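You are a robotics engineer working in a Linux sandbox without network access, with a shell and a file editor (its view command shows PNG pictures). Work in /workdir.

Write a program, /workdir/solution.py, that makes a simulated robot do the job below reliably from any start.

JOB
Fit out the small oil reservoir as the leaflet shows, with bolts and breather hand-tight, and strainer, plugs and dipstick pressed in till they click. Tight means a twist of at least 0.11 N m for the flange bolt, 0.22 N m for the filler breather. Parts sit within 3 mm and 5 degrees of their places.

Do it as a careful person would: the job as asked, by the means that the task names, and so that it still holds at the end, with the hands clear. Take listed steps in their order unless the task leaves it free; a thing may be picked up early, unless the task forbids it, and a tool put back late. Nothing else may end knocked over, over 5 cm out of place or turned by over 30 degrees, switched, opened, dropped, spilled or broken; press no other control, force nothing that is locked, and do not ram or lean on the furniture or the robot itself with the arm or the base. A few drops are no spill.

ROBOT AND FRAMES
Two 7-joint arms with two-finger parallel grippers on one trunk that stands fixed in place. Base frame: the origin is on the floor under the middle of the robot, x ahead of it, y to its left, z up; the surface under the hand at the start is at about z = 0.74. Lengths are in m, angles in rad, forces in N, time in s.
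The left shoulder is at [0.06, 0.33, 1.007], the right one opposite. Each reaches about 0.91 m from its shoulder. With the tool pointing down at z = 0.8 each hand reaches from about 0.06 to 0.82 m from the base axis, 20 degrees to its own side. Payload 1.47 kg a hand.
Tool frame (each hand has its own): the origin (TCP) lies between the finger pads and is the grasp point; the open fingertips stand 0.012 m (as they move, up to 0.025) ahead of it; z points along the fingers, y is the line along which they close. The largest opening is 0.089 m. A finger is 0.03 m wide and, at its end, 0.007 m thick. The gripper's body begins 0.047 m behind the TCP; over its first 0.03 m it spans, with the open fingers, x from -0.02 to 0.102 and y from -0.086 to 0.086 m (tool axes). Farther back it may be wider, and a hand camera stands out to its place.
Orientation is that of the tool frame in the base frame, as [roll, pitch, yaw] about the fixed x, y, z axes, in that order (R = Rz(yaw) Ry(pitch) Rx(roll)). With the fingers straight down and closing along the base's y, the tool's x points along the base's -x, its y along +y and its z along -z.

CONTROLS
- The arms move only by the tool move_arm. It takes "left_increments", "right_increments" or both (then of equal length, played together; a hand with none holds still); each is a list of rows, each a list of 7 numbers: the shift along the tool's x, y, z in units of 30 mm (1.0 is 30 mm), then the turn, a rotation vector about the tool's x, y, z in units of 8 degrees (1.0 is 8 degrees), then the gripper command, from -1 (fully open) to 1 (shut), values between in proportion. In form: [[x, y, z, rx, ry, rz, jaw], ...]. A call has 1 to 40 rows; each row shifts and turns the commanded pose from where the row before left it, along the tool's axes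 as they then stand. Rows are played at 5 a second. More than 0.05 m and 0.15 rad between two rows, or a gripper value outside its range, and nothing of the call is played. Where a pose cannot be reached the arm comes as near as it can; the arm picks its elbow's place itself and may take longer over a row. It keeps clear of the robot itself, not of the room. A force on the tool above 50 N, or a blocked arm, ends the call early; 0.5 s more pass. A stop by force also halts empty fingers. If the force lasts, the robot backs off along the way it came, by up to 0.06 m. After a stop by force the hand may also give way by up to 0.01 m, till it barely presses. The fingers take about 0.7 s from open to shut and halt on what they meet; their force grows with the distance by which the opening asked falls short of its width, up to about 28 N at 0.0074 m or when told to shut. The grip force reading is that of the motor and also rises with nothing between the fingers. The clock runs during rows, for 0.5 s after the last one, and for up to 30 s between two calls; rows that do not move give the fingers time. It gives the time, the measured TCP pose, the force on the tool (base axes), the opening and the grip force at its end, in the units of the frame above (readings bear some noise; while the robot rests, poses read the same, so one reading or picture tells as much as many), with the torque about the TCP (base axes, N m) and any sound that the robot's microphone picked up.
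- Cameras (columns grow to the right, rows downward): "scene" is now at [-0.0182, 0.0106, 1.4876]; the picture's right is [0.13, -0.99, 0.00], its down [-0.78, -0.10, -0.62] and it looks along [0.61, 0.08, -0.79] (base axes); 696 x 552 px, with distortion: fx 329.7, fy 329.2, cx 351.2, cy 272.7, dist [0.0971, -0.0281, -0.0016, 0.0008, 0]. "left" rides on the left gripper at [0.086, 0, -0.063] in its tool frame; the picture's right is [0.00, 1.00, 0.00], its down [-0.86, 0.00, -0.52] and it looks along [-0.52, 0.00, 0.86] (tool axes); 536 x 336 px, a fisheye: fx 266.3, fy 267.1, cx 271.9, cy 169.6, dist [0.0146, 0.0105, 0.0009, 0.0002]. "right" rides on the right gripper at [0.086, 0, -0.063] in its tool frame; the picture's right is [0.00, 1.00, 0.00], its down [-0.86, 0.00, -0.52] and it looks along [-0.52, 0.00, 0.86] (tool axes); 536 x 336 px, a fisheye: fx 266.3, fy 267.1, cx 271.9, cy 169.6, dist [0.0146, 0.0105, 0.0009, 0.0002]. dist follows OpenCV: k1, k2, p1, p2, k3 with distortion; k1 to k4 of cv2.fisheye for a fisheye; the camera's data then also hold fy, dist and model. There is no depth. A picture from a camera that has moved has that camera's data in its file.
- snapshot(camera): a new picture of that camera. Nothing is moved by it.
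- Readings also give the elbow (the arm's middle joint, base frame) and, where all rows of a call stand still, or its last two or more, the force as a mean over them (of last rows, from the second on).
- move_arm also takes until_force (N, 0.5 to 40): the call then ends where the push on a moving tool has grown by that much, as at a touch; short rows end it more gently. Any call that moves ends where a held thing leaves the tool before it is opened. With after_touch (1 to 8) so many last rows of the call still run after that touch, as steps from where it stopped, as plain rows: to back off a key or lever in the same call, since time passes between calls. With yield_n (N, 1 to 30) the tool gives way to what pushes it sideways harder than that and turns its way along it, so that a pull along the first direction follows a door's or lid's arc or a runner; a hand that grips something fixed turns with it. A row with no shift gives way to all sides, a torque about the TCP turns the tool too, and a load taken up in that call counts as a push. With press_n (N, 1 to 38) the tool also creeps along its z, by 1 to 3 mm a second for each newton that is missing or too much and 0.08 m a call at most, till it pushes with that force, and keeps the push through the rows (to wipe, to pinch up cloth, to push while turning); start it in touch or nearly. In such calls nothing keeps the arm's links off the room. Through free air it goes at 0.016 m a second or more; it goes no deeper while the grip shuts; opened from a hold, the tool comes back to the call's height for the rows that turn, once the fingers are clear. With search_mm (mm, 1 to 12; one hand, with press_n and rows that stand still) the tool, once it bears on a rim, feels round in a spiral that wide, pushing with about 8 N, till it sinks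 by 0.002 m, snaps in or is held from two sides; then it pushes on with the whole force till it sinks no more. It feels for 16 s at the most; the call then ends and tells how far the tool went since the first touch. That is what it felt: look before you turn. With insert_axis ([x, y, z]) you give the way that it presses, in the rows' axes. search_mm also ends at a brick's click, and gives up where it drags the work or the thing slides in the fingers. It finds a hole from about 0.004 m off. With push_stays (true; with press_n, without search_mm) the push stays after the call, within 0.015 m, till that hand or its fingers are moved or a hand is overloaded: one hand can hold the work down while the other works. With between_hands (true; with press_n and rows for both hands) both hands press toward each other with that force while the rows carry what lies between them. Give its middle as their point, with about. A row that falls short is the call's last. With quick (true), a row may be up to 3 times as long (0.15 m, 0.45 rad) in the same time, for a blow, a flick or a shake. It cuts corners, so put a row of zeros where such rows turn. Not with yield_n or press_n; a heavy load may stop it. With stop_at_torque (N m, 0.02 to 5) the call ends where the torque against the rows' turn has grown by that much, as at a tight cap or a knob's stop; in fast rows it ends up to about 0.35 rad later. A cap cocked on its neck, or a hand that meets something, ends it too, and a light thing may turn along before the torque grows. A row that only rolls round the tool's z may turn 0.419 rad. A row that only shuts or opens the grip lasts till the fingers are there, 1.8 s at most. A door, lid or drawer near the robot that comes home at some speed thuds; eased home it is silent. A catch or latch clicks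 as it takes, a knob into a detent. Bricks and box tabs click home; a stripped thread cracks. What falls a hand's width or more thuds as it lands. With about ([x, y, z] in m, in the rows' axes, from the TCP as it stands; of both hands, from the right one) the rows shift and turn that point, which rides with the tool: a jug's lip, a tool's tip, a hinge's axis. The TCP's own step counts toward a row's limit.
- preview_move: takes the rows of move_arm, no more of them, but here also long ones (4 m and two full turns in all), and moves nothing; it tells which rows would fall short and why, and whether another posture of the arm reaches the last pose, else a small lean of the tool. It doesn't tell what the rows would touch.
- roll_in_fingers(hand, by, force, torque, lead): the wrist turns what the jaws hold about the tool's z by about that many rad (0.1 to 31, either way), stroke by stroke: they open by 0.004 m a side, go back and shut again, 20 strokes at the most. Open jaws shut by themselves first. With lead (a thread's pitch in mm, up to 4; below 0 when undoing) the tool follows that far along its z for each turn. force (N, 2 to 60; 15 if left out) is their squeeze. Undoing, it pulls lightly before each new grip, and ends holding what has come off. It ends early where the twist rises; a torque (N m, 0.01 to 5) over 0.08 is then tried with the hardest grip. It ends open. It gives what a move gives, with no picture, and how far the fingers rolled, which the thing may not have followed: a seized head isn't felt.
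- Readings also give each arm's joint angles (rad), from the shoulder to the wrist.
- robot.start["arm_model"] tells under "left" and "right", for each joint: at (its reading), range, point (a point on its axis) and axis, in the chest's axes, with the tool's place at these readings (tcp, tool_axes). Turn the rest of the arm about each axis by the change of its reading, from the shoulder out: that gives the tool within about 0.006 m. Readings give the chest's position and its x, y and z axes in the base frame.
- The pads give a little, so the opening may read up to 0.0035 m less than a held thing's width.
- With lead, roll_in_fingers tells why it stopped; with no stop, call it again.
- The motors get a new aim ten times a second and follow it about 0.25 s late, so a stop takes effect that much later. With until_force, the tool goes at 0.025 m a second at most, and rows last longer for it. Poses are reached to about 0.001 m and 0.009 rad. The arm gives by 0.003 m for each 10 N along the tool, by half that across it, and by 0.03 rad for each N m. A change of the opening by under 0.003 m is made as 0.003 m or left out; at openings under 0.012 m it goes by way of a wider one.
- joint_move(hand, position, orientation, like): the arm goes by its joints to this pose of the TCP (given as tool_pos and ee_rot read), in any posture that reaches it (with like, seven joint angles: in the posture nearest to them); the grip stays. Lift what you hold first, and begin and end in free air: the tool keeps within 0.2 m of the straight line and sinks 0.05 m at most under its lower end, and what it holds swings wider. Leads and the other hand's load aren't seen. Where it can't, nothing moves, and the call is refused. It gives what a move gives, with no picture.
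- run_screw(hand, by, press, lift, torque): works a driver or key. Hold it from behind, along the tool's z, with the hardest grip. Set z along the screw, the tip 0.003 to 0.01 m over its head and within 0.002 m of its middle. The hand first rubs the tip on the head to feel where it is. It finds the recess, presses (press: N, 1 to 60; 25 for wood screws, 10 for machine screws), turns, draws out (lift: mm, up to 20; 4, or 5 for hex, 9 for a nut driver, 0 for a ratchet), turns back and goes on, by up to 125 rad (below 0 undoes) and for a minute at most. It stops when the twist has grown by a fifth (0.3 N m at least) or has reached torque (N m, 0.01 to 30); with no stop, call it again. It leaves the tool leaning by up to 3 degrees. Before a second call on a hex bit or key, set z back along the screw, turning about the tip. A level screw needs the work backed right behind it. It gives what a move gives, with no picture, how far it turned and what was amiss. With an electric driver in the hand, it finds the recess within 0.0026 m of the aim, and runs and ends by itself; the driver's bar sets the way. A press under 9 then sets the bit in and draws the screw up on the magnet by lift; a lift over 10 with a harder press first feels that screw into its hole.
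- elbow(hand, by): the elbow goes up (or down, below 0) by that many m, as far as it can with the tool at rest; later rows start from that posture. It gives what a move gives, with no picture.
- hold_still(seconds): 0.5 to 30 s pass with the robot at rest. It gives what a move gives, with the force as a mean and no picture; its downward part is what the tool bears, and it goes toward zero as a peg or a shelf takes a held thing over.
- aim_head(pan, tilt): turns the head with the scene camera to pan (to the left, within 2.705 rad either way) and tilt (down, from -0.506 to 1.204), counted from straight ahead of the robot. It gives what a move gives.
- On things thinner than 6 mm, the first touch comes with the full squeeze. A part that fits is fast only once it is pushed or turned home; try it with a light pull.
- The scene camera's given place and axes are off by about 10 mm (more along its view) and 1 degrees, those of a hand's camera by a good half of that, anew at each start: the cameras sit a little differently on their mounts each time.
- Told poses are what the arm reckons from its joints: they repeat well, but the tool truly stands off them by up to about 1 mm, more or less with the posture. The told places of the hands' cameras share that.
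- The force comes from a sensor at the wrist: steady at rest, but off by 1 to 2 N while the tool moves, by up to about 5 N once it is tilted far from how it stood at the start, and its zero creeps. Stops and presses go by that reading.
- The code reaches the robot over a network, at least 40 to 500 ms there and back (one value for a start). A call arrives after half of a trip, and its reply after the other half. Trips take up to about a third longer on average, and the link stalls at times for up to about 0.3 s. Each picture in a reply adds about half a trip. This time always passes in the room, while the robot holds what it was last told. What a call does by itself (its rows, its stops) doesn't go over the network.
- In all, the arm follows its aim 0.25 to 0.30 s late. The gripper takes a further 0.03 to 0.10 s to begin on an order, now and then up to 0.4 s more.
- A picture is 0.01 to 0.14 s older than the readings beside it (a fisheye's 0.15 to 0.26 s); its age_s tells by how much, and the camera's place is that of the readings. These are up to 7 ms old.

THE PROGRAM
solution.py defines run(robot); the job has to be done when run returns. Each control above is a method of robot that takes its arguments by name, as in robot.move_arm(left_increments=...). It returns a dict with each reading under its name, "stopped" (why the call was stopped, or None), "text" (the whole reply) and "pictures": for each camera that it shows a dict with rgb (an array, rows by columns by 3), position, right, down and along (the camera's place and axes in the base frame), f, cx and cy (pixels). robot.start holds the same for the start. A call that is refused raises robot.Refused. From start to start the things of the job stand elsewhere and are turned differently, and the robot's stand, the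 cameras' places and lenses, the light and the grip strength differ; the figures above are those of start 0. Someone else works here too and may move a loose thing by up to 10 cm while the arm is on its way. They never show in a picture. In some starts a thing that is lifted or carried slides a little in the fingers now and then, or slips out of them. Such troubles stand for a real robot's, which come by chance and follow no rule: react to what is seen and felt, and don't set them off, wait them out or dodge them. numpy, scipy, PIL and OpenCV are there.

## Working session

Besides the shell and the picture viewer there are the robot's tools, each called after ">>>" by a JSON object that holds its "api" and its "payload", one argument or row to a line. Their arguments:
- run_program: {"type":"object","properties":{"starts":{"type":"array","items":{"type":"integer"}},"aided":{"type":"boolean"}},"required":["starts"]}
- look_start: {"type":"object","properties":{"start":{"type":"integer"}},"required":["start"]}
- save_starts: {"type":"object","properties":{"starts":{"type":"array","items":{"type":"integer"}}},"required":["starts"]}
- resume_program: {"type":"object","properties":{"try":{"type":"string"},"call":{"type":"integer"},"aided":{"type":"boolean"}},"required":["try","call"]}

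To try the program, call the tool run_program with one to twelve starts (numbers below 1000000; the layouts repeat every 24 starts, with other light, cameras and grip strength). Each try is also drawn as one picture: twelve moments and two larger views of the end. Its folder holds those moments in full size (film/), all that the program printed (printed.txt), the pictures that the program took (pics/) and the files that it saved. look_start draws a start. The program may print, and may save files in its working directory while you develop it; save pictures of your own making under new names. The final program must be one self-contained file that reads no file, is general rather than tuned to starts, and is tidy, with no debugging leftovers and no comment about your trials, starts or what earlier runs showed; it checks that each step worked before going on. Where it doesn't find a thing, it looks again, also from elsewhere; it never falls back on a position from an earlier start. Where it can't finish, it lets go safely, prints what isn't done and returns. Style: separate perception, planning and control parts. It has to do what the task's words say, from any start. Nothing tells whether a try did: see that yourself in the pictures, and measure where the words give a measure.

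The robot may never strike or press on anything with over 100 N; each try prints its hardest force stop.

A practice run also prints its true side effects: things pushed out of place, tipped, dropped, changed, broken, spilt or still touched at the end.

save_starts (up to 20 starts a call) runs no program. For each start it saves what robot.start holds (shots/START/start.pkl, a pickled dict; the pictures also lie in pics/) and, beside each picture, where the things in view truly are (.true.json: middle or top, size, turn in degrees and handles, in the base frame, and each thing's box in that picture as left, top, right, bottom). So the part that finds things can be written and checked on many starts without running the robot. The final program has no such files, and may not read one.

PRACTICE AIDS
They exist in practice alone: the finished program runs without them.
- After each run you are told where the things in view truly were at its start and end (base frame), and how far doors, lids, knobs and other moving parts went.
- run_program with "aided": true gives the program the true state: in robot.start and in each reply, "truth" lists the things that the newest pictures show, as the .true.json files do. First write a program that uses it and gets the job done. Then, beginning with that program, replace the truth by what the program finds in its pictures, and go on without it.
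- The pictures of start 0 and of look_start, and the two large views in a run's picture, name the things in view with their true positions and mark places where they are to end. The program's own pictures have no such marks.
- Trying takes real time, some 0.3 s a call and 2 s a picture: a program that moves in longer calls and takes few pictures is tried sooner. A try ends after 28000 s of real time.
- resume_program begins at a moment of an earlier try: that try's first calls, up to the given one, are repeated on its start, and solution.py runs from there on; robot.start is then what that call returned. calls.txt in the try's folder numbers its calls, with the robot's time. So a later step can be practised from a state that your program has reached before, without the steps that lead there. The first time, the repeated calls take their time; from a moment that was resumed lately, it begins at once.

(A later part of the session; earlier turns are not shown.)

```bash
cd /workdir && cat src/g_control.py
```

```text
# ======================================================================================
# Control
# ======================================================================================

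class Hand:
    """One arm with its gripper, wrist sensor and camera."""

    def __init__(self, link, name):
        self.link, self.name, self.arm = link, name, Arm(name, link.reading)
        self.jaw = -1.0
        self.mount = np.zeros(6)        # the camera's mounting error
        self.bench_tint = (0, 0)        # the bench's colour to this camera
        self.tank = None                # where this hand finds the reservoir
        self.thing = self.grasp = None  # what it holds, and how
        self.home = np.r_[self.arm.shoulder[:2] + [0.2, 0.22 * self.arm.side], 1.1, self.arm.side * 48 * DEG, 0, 0]

    def read(self, key):
        return np.array(self.link.reading[f"{self.name}_{key}"])

    @property
    def tool(self):
        return Frame(self.read("tool_pos"), Rotation.from_euler("xyz", self.read("ee_rot")).as_matrix())

    @property
    def gap(self):
        return float(self.read("finger_gap"))

    @property
    def pose(self):
        """The tool's pose, its heading counted the way round that the wrist has really turned."""
        pose = pose_of(self.tool)
        swing, wrist = self.arm.swing(pose), -self.arm.sense * self.read("joint angles")[6]
        if abs(swing) > 100 * DEG and abs(wrist) > 1:
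            swing = wrist + wrap(swing - wrist)
        pose[3] = self.arm.outward(pose) + swing
        return pose

    @property
    def parked(self):
        return self.miss(self.home) < 0.01

    @property
    def cloud(self):
        hand = hand_cloud(round(self.gap / MM))
        return np.vstack([hand, self.grasp.load]) if self.thing else hand

    def play(self, rows, **options):
        """Play rows of shifts (m) and turns (rad) in tool axes."""
        rows = [[*(row[:3] / 0.03).tolist(), *(row[3:] / (8 * DEG)).tolist(), self.jaw] for row in np.array(rows, float)]
        for first in range(0, len(rows), 40):
            reply = self.link.call("move_arm", **{f"{self.name}_increments": rows[first:first + 40]}, **options)
            if reply["stopped"]:
                break
        if self.thing and self.gap < 1.5 * MM:
            raise Trouble(f"the {self.let_go().kind.name} has slipped out of the fingers")
        return reply

    def follow(self, poses, step=0.045, swing=0.14, **options):
        """Go through these poses, starting and ending gently, by at most `step` and `swing` a row."""
        poses = np.vstack([self.pose, poses])
        poses[:, 3] = np.unwrap(poses[:, 3])
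        change = np.diff(poses, axis=0)
        effort = np.r_[0, np.cumsum(1e-9 + np.maximum(np.linalg.norm(change[:, :3], axis=1) / step,
                                                      np.linalg.norm(change[:, 3:], axis=1) / swing))]
        pace = np.ones(int(np.ceil(effort[-1] + 0.5)))
        if len(pace) > 2:
            pace = np.r_[0.35, 0.75, pace[2:], 0.75, 0.35]
        marks = np.cumsum(pace) * effort[-1] / pace.sum()
        frames = [self.tool, *map(tool_frame, np.array([np.interp(marks, effort, column) for column in poses.T]).T)]
        steps = [a.inverse() @ b for a, b in zip(frames, frames[1:])]
        return self.play([*(np.r_[s.at, rotvec_of(s.axes)] for s in steps), np.zeros(6)], **options)

    def miss(self, pose):
        """How far the fingers are from where this pose puts them."""
        probes = np.array([[0, 0, 0.02], [0.03, 0, 0.02]])
        return np.linalg.norm(self.tool.out(probes) - tool_frame(pose).out(probes), axis=1).max()

    def glide(self, poses, **options):
        """Follow the poses through free air, and make sure of arriving."""
        poses = np.atleast_2d(poses)
        if self.thing:
            options = {"step": 0.03, "swing": 0.12, **options}
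        reply = self.follow(poses, **options)
        if reply["stopped"] or self.miss(poses[-1]) > 8 * MM:
            raise Trouble(f"the {self.name} arm did not get there: {reply['stopped'] or 'it fell short'}")

    def settle(self, pose):
        for _ in range(3):
            if self.miss(pose) < 0.8 * MM:
                break
            self.glide(pose)

    def travel(self, goal, terrain):
        """Rise, cross over the terrain and come down at the goal, warily where things stand close to it."""
        up, across, down = plan_route(self.arm, terrain, self.pose, goal, self.cloud)
        if np.ptp(up[:, 2]) > 2 * MM:
            self.glide(up, **{"step": 0.01} if len(up) > 2 else {})
        self.glide(across)
        if np.ptp(down[:, 2]) > 1 * MM:
            self.glide(down[1:], step=5 * MM, until_force=6)

    def let_go(self):
        """Take the held thing to be left where it is now, and return it."""
        thing, self.thing = self.thing, None
        thing.frame = self.tool @ self.grasp.held
        return thing

    def open(self, gap):
        self.jaw = float(np.clip(1 - 2 * gap / OPENING, -1, 1))
        return self.play([np.zeros(6)])

    def shut(self):
        self.jaw = 1.0
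        return self.play([np.zeros(6)])

    def grip(self, grip):
        """Shut the jaws. Tells whether what they hold is as wide as this grip."""
        self.shut()
        return grip.width - grip.give < self.gap < grip.widest + 1.5 * MM

    def touch(self, pose, force=3):
        """Go slowly toward this pose until something bears. Tells whether it did."""
        return bool(self.follow([pose], step=3 * MM, until_force=force)["stopped"])

    def push_down(self, force, rows, **options):
        down = (self.tool.axes.T @ -UP).tolist()
        self.play([np.zeros(6)] * rows, press_n=force, insert_axis=down, **options)

    def ease_off(self):
        self.push_down(2, 8, yield_n=1)

    def feel_in(self):
        """Feel round for the hole that the held part has missed."""
        self.push_down(8, 3, search_mm=4)
        self.ease_off()

    def press_home(self):
        """Push down harder and harder, giving way sideways, until something clicks."""
        for force in (15, 22, 28, 33, 38):
            if not self.link.clicked:
                self.push_down(force, 8, yield_n=1)
        self.ease_off()

    def swivel(self, point, angle, lead=0, pace=0.14, **options):
        """Turn about the plumb line through this point, rising by `lead` for each turn."""
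        count, tool = int(abs(angle) / pace) + 1, self.tool
        step = Frame(point + UP * lead * angle / count / (2 * np.pi), about_z(angle / count)) @ Frame(-point)
        step = tool.inverse() @ step @ tool
        return self.play([np.r_[step.at, rotvec_of(step.axes)]] * count + [np.zeros(6)], **options)

    def twist(self, point):
        """The torque on the tool about the plumb line through this point."""
        return (self.read("torque") + np.cross(self.tool.at - point, self.read("wrist_force")))[2]

    def unwind(self, pose):
        """Go by the joints to this pose in free air, with the elbow up and the wrist unwound."""
        orientation = Rotation.from_matrix(tool_axes(pose)).as_euler("xyz")
        self.link.call("joint_move", hand=self.name, position=pose[:3].tolist(), orientation=orientation.tolist(),
                       like=self.arm.solve(pose[None])[0][0].tolist())

    def look(self):
        picture = self.link.call("snapshot", camera=self.name)["pictures"][self.name]
        return View(picture, self.tool, self.gap, self.mount, self.bench_tint)


class Link:
    """The robot, with its latest readings."""

    def __init__(self, robot):
        self.robot, self.reading = robot, robot.start
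        self.clicked = False        # whether a click has been heard since this was last cleared

    def call(self, control, **arguments):
        try:
            reply = getattr(self.robot, control)(**arguments)
        except self.robot.Refused as refusal:
            raise Trouble(f"{control} was refused: {refusal}") from refusal
        self.clicked |= any(word in str(reply.get("heard")) for word in ("snap", "click"))
        if "clock" in reply:
            self.reading = reply
        return reply
```

```bash
cd /workdir && cat src/e_planning.py src/f_grasping.py
```

```text
# ======================================================================================
# Planning
# ======================================================================================

APPROACH = 0.09     # how far the hands are drawn back before and after a handover
DETOUR = 2.0        # the cost of standing a part on the bench and taking it again
CHANCE = np.random.default_rng(0)

# Where things may stand that have not been found yet, in the reservoir's axes.
UNSEEN_PARTS = Shape([block(-400, 600, -800, 800, -136, -5)], step=1)
UNSEEN_LEAFLET = Shape([block(190, 600, -800, 800, -136, 135)], step=1)


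class Arm:
    """One arm's kinematics, with the elbow kept up."""
    FREE = [0, 1, 3, 4, 5, 6]
    MAX_SWING = 165 * DEG       # of the heading, from straight away from the shoulder
    MIN_ROOM = 0.24             # between the wrist and the other arm's shoulder

    def __init__(self, name, start):
        model = start["arm_model"][name]
        chest = Frame(np.array(start["chest position"]), np.array(start["chest axes"]).T)
        self.name, self.zero, self.limits = name, np.array(model["at"]), np.array(model["range"])
        self.points, self.axes = chest.out(np.array(model["point"])), unit(np.array(model["axis"]) @ chest.axes.T)
        self.tool = chest @ Frame(np.array(model["tcp"]), Rotation.from_matrix(np.array(model["tool_axes"]).T).as_matrix())
        self.shoulder, self.sense = self.points[0], np.sign(self.axes[0, 2])
        self.side = np.sign(self.shoulder[1])
        self.wrist = self.tool.into(self.points[5])
        self.length = np.linalg.norm(self.points[[0, 5]] - self.points[3], axis=1).sum()    # from shoulder to wrist

    def outward(self, points):
        return bearing(points[..., :3] - self.shoulder)

    def swing(self, poses):
        return wrap(poses[..., 3] - self.outward(poses))

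    def distance(self, point):
        return np.linalg.norm((point[..., :3] - self.shoulder)[..., :2], axis=-1)

    def overreach(self, poses):
        """By how much the arm is too short for each pose; below 0, how much it has to spare."""
        x, y, z = ((self.shoulder - poses[:, None, :3]) @ tool_axes(poses))[:, 0].T
        return np.hypot(np.hypot(x, y) - np.hypot(*self.wrist[:2]), z - self.wrist[2]) - self.length

    def forward(self, angles):
        """The TCP, the tool's axes, and each joint's point and axis, for rows of joint angles."""
        turns = turn(((angles - self.zero)[..., None] * self.axes).reshape(-1, 3)).reshape(-1, 7, 3, 3)
        axes, shift = np.tile(np.eye(3), (len(angles), 1, 1)), np.zeros((len(angles), 3))
        joint_points, joint_axes = [], []
        for i in range(7):
            joint_points.append(axes @ self.points[i] + shift)
            joint_axes.append(axes @ self.axes[i])
            axes = axes @ turns[:, i]
            shift = joint_points[-1] - axes @ self.points[i]
        return axes @ self.tool.at + shift, axes @ self.tool.axes, np.stack(joint_points, 1), np.stack(joint_axes, 1)

    def solve(self, poses):
        """Joint angles for these poses, and the strain of each (infinite where out of reach)."""
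        wanted = tool_axes(poses)
        angles = np.tile([0, 0.3, 0, 1.8, 0, 1.1, 0], (len(poses), 1))
        angles[:, 0], angles[:, 6] = self.sense * self.outward(poses), -self.sense * self.swing(poses)
        low, high = self.limits.T + [[0.08], [-0.08]]
        low[3], low[5] = 0.62, 0.2      # short of the stretched arm and the stretched wrist
        room = np.linalg.norm(backed(poses, -self.wrist[2])[:, :3] - self.shoulder * [1, -1, 1], axis=1)
        beyond = (room < self.MIN_ROOM) | (self.overreach(poses) > 0) | (np.abs(self.swing(poses)) > self.MAX_SWING)
        todo = np.flatnonzero(~beyond)
        for _ in range(18):
            if not len(todo):
                break
            at, axes, joint_points, joint_axes = self.forward(angles[todo])
            error = np.c_[poses[todo, :3] - at, 0.15 * np.cross(axes, wanted[todo], axis=1).sum(2)]
            off = np.linalg.norm(error, axis=1) > 0.5 * MM
            slopes = np.concatenate([np.cross(joint_axes, at[:, None] - joint_points), 0.3 * joint_axes], 2)
            slopes, todo = slopes[off][:, self.FREE], todo[off]
            step = np.linalg.solve(slopes @ slopes.transpose(0, 2, 1) + 1e-4 * np.eye(6), slopes @ error[off, :, None])[..., 0]
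            angles[todo[:, None], self.FREE] += step * 0.5 / np.maximum(np.abs(step).max(1, keepdims=True), 0.5)
            angles = np.clip(angles, low, high)
        strain = (2 * np.maximum(1.0 - angles[:, 3], 0) + np.maximum(angles[:, 3] - 2.7, 0) + 6 * np.maximum(0.4 - room, 0)
                  + 2 * np.maximum(0.45 - angles[:, 5], 0) + np.maximum(np.abs(angles[:, 6]) - 2.3, 0))
        strain[todo] = strain[beyond] = np.inf
        return angles, strain

    def forearm(self, angles):
        """Points on the underside of the wrist and forearm."""
        joints = self.forward(angles)[2]
        middles = joints[:, 5, None] + np.linspace(0, 1, 6)[:, None] * (joints[:, 3] - joints[:, 5])[:, None]
        ball = np.vstack([ring(60, -15, count=8), ring(35, -50, count=6), [[0, 0, -0.06]]])
        return (middles[:, :, None] + ball).reshape(len(angles), -1, 3)


class Terrain:
    """How high things stand over each spot, padded by each of MARGINS (sideways, upward, over the bench)."""
    CELL, CORNER, CELLS = 2.5 * MM, np.array([-0.05, -0.95]), (520, 760)
    TIGHT, SNUG, EASY, WIDE = range(4)
    MARGINS = np.array([(0, 0.8, -1), (5, 2, 1.5), (10, 4, 3), (17.5, 20, 25)]) * MM

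    def __init__(self, tank, obstacles):
        self.tank, self.bench = tank, tank.at[2] - BENCH_BELOW_FLANGE
        tops = np.zeros(self.CELLS, np.float32)
        pieces = [frame.out(solid.corners) for shape, frame in obstacles for solid in shape.solids]
        for corners in sorted(pieces, key=lambda corners: corners[:, 2].max()):
            cells = np.round((corners[:, :2] - self.CORNER) / self.CELL).astype(np.int32)
            cv2.fillConvexPoly(tops, cv2.convexHull(cells[:, ::-1].copy()), float(corners[:, 2].max()))
        self.layers = []
        for sideways, upward, over_bench in self.MARGINS:
            disc = cv2.getStructuringElement(cv2.MORPH_ELLIPSE, (2 * round(sideways / self.CELL) + 1,) * 2)
            self.layers.append(np.maximum(cv2.dilate(tops, disc) + upward, self.bench + over_bench))

    def inset(self, points):
        """How far these points are inside the bench's edge."""
        local = self.tank.into(points)
        return np.minimum(local - BENCH_TOP.min(0), BENCH_TOP.max(0) - local)[:, :2].min(1)

    def height(self, points, layer):
        i, j = (np.clip((points[..., k] - self.CORNER[k]) / self.CELL + 0.5, 0, self.CELLS[k] - 1).astype(np.int32)
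                for k in (0, 1))
        return self.layers[layer][i, j]

    def room(self, points, layer):
        """The least height of each set of points over the terrain; below 0 they run into it."""
        return (points[..., 2] - self.height(points, layer)).min(-1)

    def rise_needed(self, poses, cloud):
        """How far each pose has to be raised for this cloud (tool axes) to travel freely."""
        return np.maximum(-self.room(clouds_at(poses, cloud), self.WIDE), 0)


def clouds_at(poses, cloud):
    return (cloud.astype(np.float32) @ tool_axes(poses).astype(np.float32).transpose(0, 2, 1)
            + poses[:, None, :3].astype(np.float32))


def rate(arm, terrain, poses, cloud, rise=0.05, well=0):
    """The cost of coming down by `rise` to each pose; infinite if it is out of reach or runs into something."""
    costs = np.full(len(poses), np.inf)
    points = clouds_at(raised(poses, well), cloud)
    fits = np.flatnonzero(terrain.room(points, Terrain.TIGHT) >= 0)
    if len(fits):
        angles, strain = arm.solve(np.vstack([poses[fits], raised(poses[fits], rise)]))
        costs[fits] = (strain.reshape(2, -1).max(0) + 0.03 * np.abs(arm.swing(poses[fits]))
                       + 1.2 * (terrain.room(points[fits], Terrain.SNUG) < 0)
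                       + 0.3 * (terrain.room(points[fits], Terrain.EASY) < 0))
        costs[fits[terrain.room(arm.forearm(angles[:len(fits)]), Terrain.EASY) < 0]] = np.inf
    return costs


def plan_route(arm, terrain, start, goal, cloud):
    """The poses of a way up from `start`, across the terrain, and down to `goal`."""
    across = plan_crossing(arm, terrain, start, goal, cloud)
    up, down = (plan_climb(arm, terrain, pose, top[2], cloud) for pose, top in ((start, across[0]), (goal, across[-1])))
    if len(up) > 2 or len(down) > 2:
        across = plan_crossing(arm, terrain, up[-1], down[-1], cloud)
    return np.array([*up[:-1], across[0]]), across, np.array([across[-1], *down[-2::-1]])


def plan_climb(arm, terrain, pose, height, cloud):
    """Poses from this one up to this height: straight up if the arm reaches so far, else easing it step by step."""
    poses = [pose, shifted(pose, UP * (height - pose[2]))]
    if height - pose[2] < 0.01 or arm.overreach(poses[1][None])[0] < -6 * MM:
        return poses
    aside, tip = [0, -6 * MM, 6 * MM], [0, -4 * DEG, 4 * DEG]
    steps, poses = grid(aside, aside, [0.01], [0], tip, tip), [pose]
    while poses[-1][2] < height:
        tries = poses[-1] + steps
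        poses.append(tries[np.argmin(rate(arm, terrain, tries, cloud, 0) + 0.02 * np.count_nonzero(steps, 1))])
    return poses


def plan_crossing(arm, terrain, start, goal, cloud):
    """The poses of a way from over `start` to over `goal` that clears the terrain.

    The start's heading is counted on from the bearing of the arm, so that it tells the way round.
    """
    def with_swing(pose, swing):
        return np.r_[pose[:3], swing, pose[4:]]

    def drawn_in(pose, distance):
        nearer = pose.copy()
        nearer[:2] = (arm.shoulder + level(arm.outward(pose)) * min(distance, arm.distance(pose)))[:2]
        return nearer

    first, last = with_swing(start, start[3] - arm.outward(start)), with_swing(goal, arm.swing(goal))
    middle, plumb = (first + last) / 2, [1, 1, 1, 1, 0, 0]
    scatter = CHANCE.uniform(-1, 1, (24, 2, 6)) * [0.1, 0.1, 0, 40 * DEG, 40 * DEG, 0]
    detours = np.linspace(first, last, 4)[1:3] + scatter
    best = None
    for stops in ([], [drawn_in(middle, 0.55)], [drawn_in(middle * plumb, 0.5)], [first * plumb, last * plumb],
                  [drawn_in(first, arm.distance(first) - 0.12), drawn_in(last, arm.distance(last) - 0.12)], *detours):
        corners = [first, *stops, last]
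        poses = np.vstack([np.linspace(a, b, 2 + int(np.linalg.norm((b - a) * [1, 1, 1, 0.13, 0.3, 0.3]) / 0.012))[:-1]
                           for a, b in zip(corners, corners[1:])] + [last])
        poses[:, 3] += arm.outward(poses)
        poses[:, 2] = upper_hull(ndimage.maximum_filter1d(poses[:, 2] + terrain.rise_needed(poses, cloud), 3))
        misses = np.isinf(arm.solve(poses[1:-1:2])[1]).sum()
        if best is None or misses < best[0]:
            best = misses, poses
        if not misses:
            break
    return best[1]


def upper_hull(values):
    """The lowest arch that lies over all these values."""
    knots = [0]
    while knots[-1] < len(values) - 1:
        rest = np.arange(knots[-1] + 1, len(values))
        knots.append(rest[np.argmax((values[rest] - values[knots[-1]]) / (rest - knots[-1]))])
    return np.interp(np.arange(len(values)), knots, values[knots])


def plan_view(arm, terrain, now, target, distance, slant, earlier=(), sightlines=None):
    """A pose from which the hand's camera shows the target, from another side than `earlier` eyes."""
    swing, lean, scale, aside = grid(span(-160, 160, 20) * DEG, span(-15, 45, 15) * DEG,
                                     [1, 1.3, 1.7], np.array([0, -14, 14]) * DEG).T
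    dip = CAMERA_DIP + aside
    local = CAMERA_AT + distance * scale[:, None] * np.c_[-np.sin(dip), 0 * dip, np.cos(dip)]
    poses = poses_holding(local, target, arm.outward(target) + swing, lean)
    eyes = poses[:, :3] + tool_axes(poses) @ CAMERA_AT
    towards = unit(eyes - target)
    cost = (1.5 * np.abs(np.arccos(towards[:, 2]) - slant) + 1.5 * (scale - 1) + np.abs(aside) + 0.4 * np.abs(lean)
            + 0.1 * np.abs(arm.swing(poses) - arm.swing(now)) + 0.5 * np.linalg.norm(poses[:, :3] - now[:3], axis=1))
    for eye in earlier:
        cost += 3 * np.maximum(45 * DEG - np.arccos(np.clip(towards @ unit(eye - target), -1, 1)), 0)
    for toll, ways in ((4, towards), (0.8, towards * [-1, -1, 1])):     # what hides it, and what steel would mirror
        rays = target + span(0.02, 0.2, 0.01)[:, None] * ways[:, None]
        cost += toll * ((sightlines or terrain).room(rays, Terrain.SNUG) < 0)
    angles, strain = arm.solve(poses)
    for i in np.argsort(cost + strain):
        if np.isinf(strain[i]):
            break
        if (not terrain.rise_needed(poses[[i]], hand_cloud(89))[0]
                and terrain.room(arm.forearm(angles[[i]]), Terrain.WIDE)[0] > 0):
            return poses[i]
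    return None



def terrain_of(scene, *leaving_out, wary=False):
    """The known things as terrain. A wary one also allows for anything that has not been found."""
    obstacles = scene.solids(*leaving_out)
    if wary:
        obstacles.append((UNSEEN_PARTS, scene.tank))
    if not scene.all(LEAFLET)[0].known:
        obstacles.append((UNSEEN_LEAFLET, scene.tank))
    return Terrain(scene.tank, obstacles)


@dataclass
class Grasp:
    """How a hand holds a part."""
    kind: Kind
    grip: Grip
    held: Frame             # the part in tool axes
    taken: tuple = (0, 0)   # the lean and roll of the hand as it took the part

    @property
    def lean(self):
        """The lean of the hand at which the part stands upright."""
        return np.arctan2(self.held.axis[0], -self.held.axis[2])

    @property
    def spin(self):
        """The upright part's turn from the hand's heading."""
        return bearing(tool_axes([0, 0, 0, 0, self.lean, 0]) @ self.held.axes[:, 0])

    @property
    def load(self):
        corners = self.kind.shape.corners[::3] if self.kind.radius < 0.05 else skin(self.kind.shape.solids, 0.01)
        return self.held.out(corners)

    def cloud(self, slack):
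        """The hand, both shut on the part and opened by `slack`."""
        return np.vstack([hand_cloud(round((self.grip.width + slack) / MM)),
                          skin(fingers(round(self.grip.width / MM)).solids[:2], 7.5 * MM)])

    def poses(self, point, headings):
        """The tool poses that hold the part upright at this point."""
        return poses_holding(self.held.at, point, np.atleast_1d(headings), self.lean)


@lru_cache(maxsize=None)
def placements(kind, grip, degrees):
    """Rows of x, z (tool axes) and cost: where on the pads the grip's middle may lie, for this lean of the part."""
    tip, axis = fingertip(grip.width), np.array([np.sin(degrees * DEG), -np.cos(degrees * DEG)])
    spots = grid(span(-0.018, 0.018, 1 * MM), tip - span(-0.003, 0.021, 0.5 * MM))
< truncated lines 287-405 >
...he hand."""
    if abs(grasp.lean) > seat.max_lean + 3 * DEG:
        return None
    headings = tank.yaw - grasp.spin + np.array([0, np.pi]) if seat.keyed else HEADINGS
    poses, costs = rate_seat(arm, terrain, tank, seat, grasp, headings)
    best = np.argmin(costs + 0.08 * np.abs(arm.swing(poses) - swing))
    return Move(arm, poses[best], grasp, costs[best] + abs(grasp.lean)) if np.isfinite(costs[best]) else None


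def best_put(arm, terrain, tank, seat):
    """The best way of putting a part on its seat, with the grasp left free."""
    best = None
    for cost, grasp in free_grasps(seat.kind, seat.max_lean):
        if best and cost > best.cost - 0.3:
            break
        put = plan_put(arm, terrain, tank, replace(seat, keyed=False), grasp)
        if put and (best is None or cost + put.cost < best.cost):
            best = replace(put, cost=cost + put.cost)
    return best


def free_spots(scene, terrain, kind, arm, near):
    """Seats on the bare bench, each with its cost: well inside the edge, handy for this arm and near this point."""
    cells = np.argwhere(np.ones(Terrain.CELLS)[::8, ::8]) * 8
    points = np.c_[Terrain.CORNER + cells * Terrain.CELL, np.full(len(cells), scene.z + kind.half_height)]
    room = ndimage.distance_transform_edt(terrain.layers[Terrain.TIGHT] < scene.z + 3 * MM)[tuple(cells.T)] * Terrain.CELL
    inset, spots = terrain.inset(points), []
    costs = (np.abs(arm.distance(points) - 0.45) + np.linalg.norm(points - near, axis=1)
             + 6 * np.maximum(kind.radius + 0.07 - room, 0) + 5 * np.maximum(0.2 - inset, 0))
    costs[(room < kind.radius + 0.025) | (inset < kind.radius + 0.05)] = np.inf
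    while len(spots) < 6 and np.isfinite(costs.min()):
        best = points[costs.argmin()]
        spots.append((costs.min(), Seat(kind, scene.tank.into(best), 0, 0.01, 62 * DEG)))
        costs[np.linalg.norm(points - best, axis=1) < 0.05] = np.inf
    return spots


def plan_set_down(arm, scene, terrain, grasp, near):
    """A pose at which the held part meets a free spot of the bench: upright, or else as it was taken.

    The heading is left to chance, so that a part does not end up in the same awkward way twice.
    """
    attitude = (grasp.lean, 0) if grasp.grip in grasp.kind.grips else grasp.taken
    cloud, best = np.vstack([grasp.cloud(0.011), grasp.load]), (np.inf, None)
    for toll, spot in free_spots(scene, terrain, grasp.kind, arm, near):
        poses = poses_holding(grasp.held.at, scene.tank.out(spot.home), HEADINGS, *attitude)
        poses[:, 2] += scene.z - clouds_at(poses, cloud)[..., 2].min(1)
        costs = toll + rate(arm, terrain, poses, cloud, well=4 * MM) + CHANCE.uniform(0, 0.4, len(poses))
        if costs.min() < best[0]:
            best = costs.min(), poses[costs.argmin()]
    return best[1]


@dataclass
class Handover:
    """The poses at which one hand passes a part to the other."""
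    giving: np.ndarray
    taking: np.ndarray
    grasp: Grasp        # of the taking hand
    cost: float


def taking_pose(part, grasp, heading):
    """The tool pose with this heading that has this grasp on the part."""
    tilt = np.arctan2(part.axis @ level(heading), part.axis[2])
    return poses_holding(grasp.held.at, part.at, [heading], [wrap(grasp.lean - tilt)])[0]


def plan_handover(pick, put, terrain):
    """Where the hand that picks a part can offer it for the other one to get the grasp with which it is put."""
    giver, given, taker, taken, best = pick.arm, pick.grasp, put.arm, put.grasp, None
    offer = grid(span(0.34, 0.58, 0.06), span(-0.3, 0.3, 0.1), terrain.bench + np.array([0.08, 0.12, 0.17, 0.22, 0.28]),
                 np.array([-110, -90, -70, 70, 90, 110]) * DEG, span(-90, 90, 15) * DEG)
    tolls = (5 * (offer[:, 2] - terrain.bench) + 8 * np.maximum(0.18 - terrain.inset(offer[:, :3]), 0)
             + np.linalg.norm(offer[:, :2] - pick.pose[:2], axis=1) + 1.2 * np.abs(offer[:, 1])
             + 1.0 * (terrain.height(offer[:, :3], Terrain.WIDE) > terrain.bench + 0.08))
    for about in (0, np.pi):
        nominal = taking_pose(tool_frame(np.zeros(6)) @ given.held, taken, about)
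        mine, theirs = clouds_at(np.zeros((1, 6)), given.cloud(0.02))[0], clouds_at(nominal[None], taken.cloud(0.02))[0]
        if min(KDTree(mine[a]).query(theirs[b])[0].min() - gap for a, b, gap in (
                (slice(None), slice(None), 2.5 * MM), (slice(None), taken.cloud(0.02)[:, 2] < -0.03, 0.015),
                (given.cloud(0.02)[:, 2] < -0.03, slice(None), 0.015))) < 0:
            continue
        giving = poses_holding(given.held.at, offer[:, :3], offer[:, 3], offer[:, 4])
        leans = wrap(nominal[4] + np.cos(about) * offer[:, 4])
        taking = poses_holding(taken.held.at, offer[:, :3], offer[:, 3] + about, leans)
        apart = (backed(giving, 0.2) - backed(taking, 0.2))[:, 1] * giver.side
        costs = tolls + 0.3 * (offer[:, 4] ** 2 + leans ** 2)
        usable = np.flatnonzero((apart > 0.2) & (np.abs(leans) < 100 * DEG))

        def rest_of(some):
            total = 0
            for arm, poses, grasp in ((giver, giving[usable[some]], given), (taker, taking[usable[some]], taken)):
                for at in (poses, backed(poses, APPROACH)):
                    blocked = terrain.rise_needed(at, np.vstack([grasp.cloud(0.02), grasp.load])) > 0
                    total = total + np.where(blocked, np.inf, rate(arm, terrain, at, np.zeros((1, 3)), 0.03) / 2)
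            return total

        for cost, i in islice(cheapest_first(costs[usable], rest_of, 60), 1):
            if best is None or cost < best.cost:
                best = Handover(giving[usable[i]], taking[usable[i]], taken, cost)
    return best


@dataclass
class Plan:
    """One trip of a part: to its seat, or to a spot on the bench from where it can get there."""
    pick: Move
    handover: Handover = None
    put: Move = None
    seat: Seat = None

    @property
    def cost(self):
        """A handover counts for more with a large part, which would roll far if it fell from up there."""
        handing = self.handover.cost + (self.pick.grasp.kind.radius / 0.01) ** 2 if self.handover else 0
        return self.pick.cost + handing + self.put.cost


def plan_carry(arms, terrain, tank, thing, seat, grips):
    """The cheapest way of taking a part to the seat in one hand, by one of these grips."""
    best, puts = None, {}
    for arm in arms:
        for pick in picks(arm, terrain, thing, grips, seat.max_lean):
            if best and pick.cost > best.cost - 0.3:
                break
            grasp = pick.grasp
            key = (arm, *np.round([*grasp.held.at / MM, grasp.lean / DEG, seat.keyed * grasp.spin / DEG]))
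            if key not in puts:
                puts[key] = plan_put(arm, terrain, tank, seat, grasp, arm.swing(pick.pose))
                if puts[key] and (best is None or pick.cost + puts[key].cost < best.cost):
                    best = Plan(pick, None, puts[key], seat)
    return best


def plan_turn_over(giver, terrain, thing, put, seat):
    """The cheapest way of handing a part that is not upright to the arm of `put`."""
    for pick in islice(picks(giver, terrain, thing, thing.kind.low_grips), 40):
        handover = plan_handover(pick, put, terrain)
        if handover:
            return Plan(pick, handover, put, seat)
    return None


def rate_grabs(arm, terrain, thing, gap, tries):
    """Rate rows of heading, lean, roll, and the x and depth of the part on pads that stand this far apart.

    Returns the tool poses, the widths that the jaws will shut on, how much is amiss with each, and their costs.
    """
    kind, tip, (headings, leans, rolls, x, depth) = thing.kind, fingertip(gap), tries.T
    poses = poses_holding(np.c_[x, 0 * x, tip - depth], thing.frame.out(kind.anchor), headings, leans, rolls)
    axes = tool_axes(poses)
    points = np.float32(thing.frame.out(kind.shape.surface) - poses[:, None, :3]) @ np.float32(axes)

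    def inside_pad(points):
        return np.minimum(15 * MM - np.abs(points[..., 0]), tip - points[..., 2])

    standouts = np.where(inside_pad(points) > -1 * MM, np.multiply.outer([-1, 1], points[..., 1]), -1)
    met = np.float32(standouts > standouts.max(2, keepdims=True) - 0.5 * MM)
    touches = (met[:, :, None] @ points)[:, :, 0] / met.sum(2, keepdims=True)
    poses = shifted(poses, axes[..., 1] * touches[..., 1].mean(0)[:, None])
    widths, hold = touches[1, :, 1] - touches[0, :, 1], inside_pad(touches).min(0)
    skew = np.arccos(unit(touches[1] - touches[0])[:, 1].clip(-1, 1))
    hand, beyond = clouds_at(poses, hand_cloud(round(gap / MM))), arm.overreach(poses)
    hits, near = ((hand[..., 2] < terrain.height(hand, layer)).sum(1) for layer in (Terrain.TIGHT, Terrain.SNUG))
    amiss = np.maximum([hits / 4, (2.5 * MM - hold) / MM, (widths + 5 * MM - gap) / MM, (8 * MM - widths) / MM,
                        (skew - 25 * DEG) / (5 * DEG), (beyond + 8 * MM) / (4 * MM), (-0.04 - points[..., 2].min(1)) / 0.005,
                        (np.abs(arm.swing(poses)) - arm.MAX_SWING) / (5 * DEG)], 0).sum(0)
    costs = (np.abs(leans) + 2 * np.abs(rolls) + 25 * np.abs(x) + 3 * skew + 150 * np.maximum(8 * MM - hold, 0)
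             + 0.03 * near + 20 * np.maximum(beyond + 0.03, 0) + bad_luck(thing, headings))
    return poses, widths, amiss, costs


def plan_shift(arms, terrain, thing):
    """A plain grab, from any side, of a part that rests awkwardly: to move it to where there is room.

    Grabs are drawn at random, then ever closer round the best ones so far.
    """
    kind, frame, gap, moves = thing.kind, thing.frame, 2 * thing.kind.radius + 8 * MM, []
    low, high = np.array([[-180, -40, -55, -14, -6], [180, 70, 55, 14, 18]]) * [DEG, DEG, DEG, MM, MM]
    for arm in arms if gap < OPENING else ():
        tries = CHANCE.uniform(low, high, (3000, 5))
        for spread in 0.1 * 0.8 ** np.arange(12):
            poses, widths, amiss, costs = rate_grabs(arm, terrain, thing, gap, tries)
            best = np.argsort(2 * amiss + (amiss > 0) + costs)[:100]
            scatter = CHANCE.normal(0, spread * (high - low), (1000, 5))
            tries = np.vstack([tries[best], np.clip(tries[best].repeat(10, 0) + scatter, low, high)])
        for i in best[amiss[best] == 0]:
            held = tool_frame(poses[i]).inverse() @ frame
            grip = Grip(frame.into(poses[i, :3]), 0, widths[i], give=widths[i] - 3 * MM)
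            way_in = np.array([raised(poses[i], height) for height in (0, 0.015, 0.03, 0.05)])
            if np.isfinite(rate(arm, terrain, way_in, hand_cloud(round(gap / MM)), 0)).all():
                moves.append(Move(arm, poses[i], Grasp(kind, grip, held, poses[i, 4:]), costs[i], gap - widths[i]))
                break
    return Plan(min(moves, key=lambda move: move.cost)) if moves else None


def pairings(arms, scene, seats):
    """Loose parts, each with one of these seats and the arm that is handiest for both; the best first."""
    things = [thing for thing in scene.things if thing.known and not thing.seat and thing.kind in [s.kind for s in seats]]

    def effort(arm, thing, seat):
        reaches = np.array([arm.distance(thing.frame.at), arm.distance(scene.tank.out(seat.home))])
        return (reaches / 0.7) ** 6 @ [1, thing.frame.tilt < 6 * DEG] + 1000 * (thing.kind is not seat.kind)

    efforts = np.array([effort(arm, thing, seat) for thing in things for seat in seats for arm in arms])
    efforts = efforts.reshape(len(things), len(seats), len(arms))
    pairs = [(things[i].setbacks, efforts[i, j].min(), i, j) for i, j in zip(*linear_sum_assignment(efforts.min(2)))]
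    return [(things[i], seats[j], arms[efforts[i, j].argmin()]) for *_, i, j in sorted(pairs) if things[i].kind is seats[j].kind]


def plan_trip(arms, scene, thing, seat):
    """The next trip that brings the part nearer to its seat, if there is one."""
    terrain, kind, upright = terrain_of(scene, thing), thing.kind, thing.frame.tilt < 6 * DEG

    def puts_on(target):
        return sorted(filter(None, (best_put(arm, terrain, scene.tank, target) for arm in arms)), key=lambda put: put.cost)

    def trips_to(target, ends, grips):
        plans = [plan_carry(arms, terrain, scene.tank, thing, target, grips)]
        plans += [plan_turn_over(giver, terrain, thing, put, target)
                  for put in ends for giver in arms if giver is not put.arm and not upright]
        return [plan for plan in plans if plan]

    puts = puts_on(seat)
    if not puts:
        return None
    rated = [(plan.cost, plan) for plan in trips_to(seat, puts, kind.grips)]
    for toll, spot in free_spots(scene, terrain, kind, puts[0].arm, thing.frame.at):
        to_beat = min((cost for cost, _ in rated), default=np.inf) - DETOUR
        if to_beat < puts[0].cost + 1.5:
            break
        stops = puts_on(replace(spot, max_lean=seat.max_lean))
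        toll += min((stop.cost + put.cost for stop in stops for put in puts if put.arm is stop.arm), default=np.inf)
        if toll < to_beat:
            grips = kind.grips if upright else kind.grips + kind.low_grips
            rated += [(DETOUR + toll + plan.cost, plan) for plan in trips_to(spot, stops, grips)]
    best = min(rated, key=lambda pair: pair[0], default=(0, None))[1]
    if best is None or len(thing.failed) > 2:
        return plan_shift(arms, terrain, thing) or best
    return best


@dataclass
class Strokes:
    """How an arm screws a part in: with this grasp, from the highest heading down to the lowest, again and again."""
    arm: Arm
    grasp: Grasp
    highest: float
    lowest: float
    cost: float


def plan_strokes(arm, terrain, tank, seat):
    """The grasp and the range of headings with which this arm best screws the part in, if it can."""
    headings, best = arm.outward(tank.out(seat.home)) + span(-150, 150, 15) * DEG, None
    for cost, grasp in free_grasps(seat.kind, seat.max_lean):
        if best and cost > best.cost - 0.3:
            break
        costs = rate_seat(arm, terrain, tank, replace(seat, clear=0.02), grasp, headings)[1]
        for first, last in ((a, b) for a in range(len(costs)) for b in range(a + 6, len(costs))):
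            total = cost + abs(grasp.lean) + costs[first:last + 1].max() + 6 / (last - first)
            if np.isfinite(total) and (best is None or total < best.cost):
                best = Strokes(arm, grasp, headings[last], headings[first], total)
    return best


def plan_tap(arm, terrain, points):
    """The best way of bringing the shut fingertips down on one of these points, if there is one."""
    index, headings, leans = grid(np.arange(len(points)), HEADINGS, np.array([0, 12, 24]) * DEG).T
    local = np.c_[-15 * MM * (leans > 0), 0 * leans, np.full(len(leans), fingertip(0))]
    poses = poses_holding(local, points[index.astype(int)], headings, leans)
    costs = rate(arm, terrain, poses, hand_cloud(0), well=8 * MM) + 3 * leans
    return Move(arm, poses[costs.argmin()], None, costs.min()) if np.isfinite(costs.min()) else None
```

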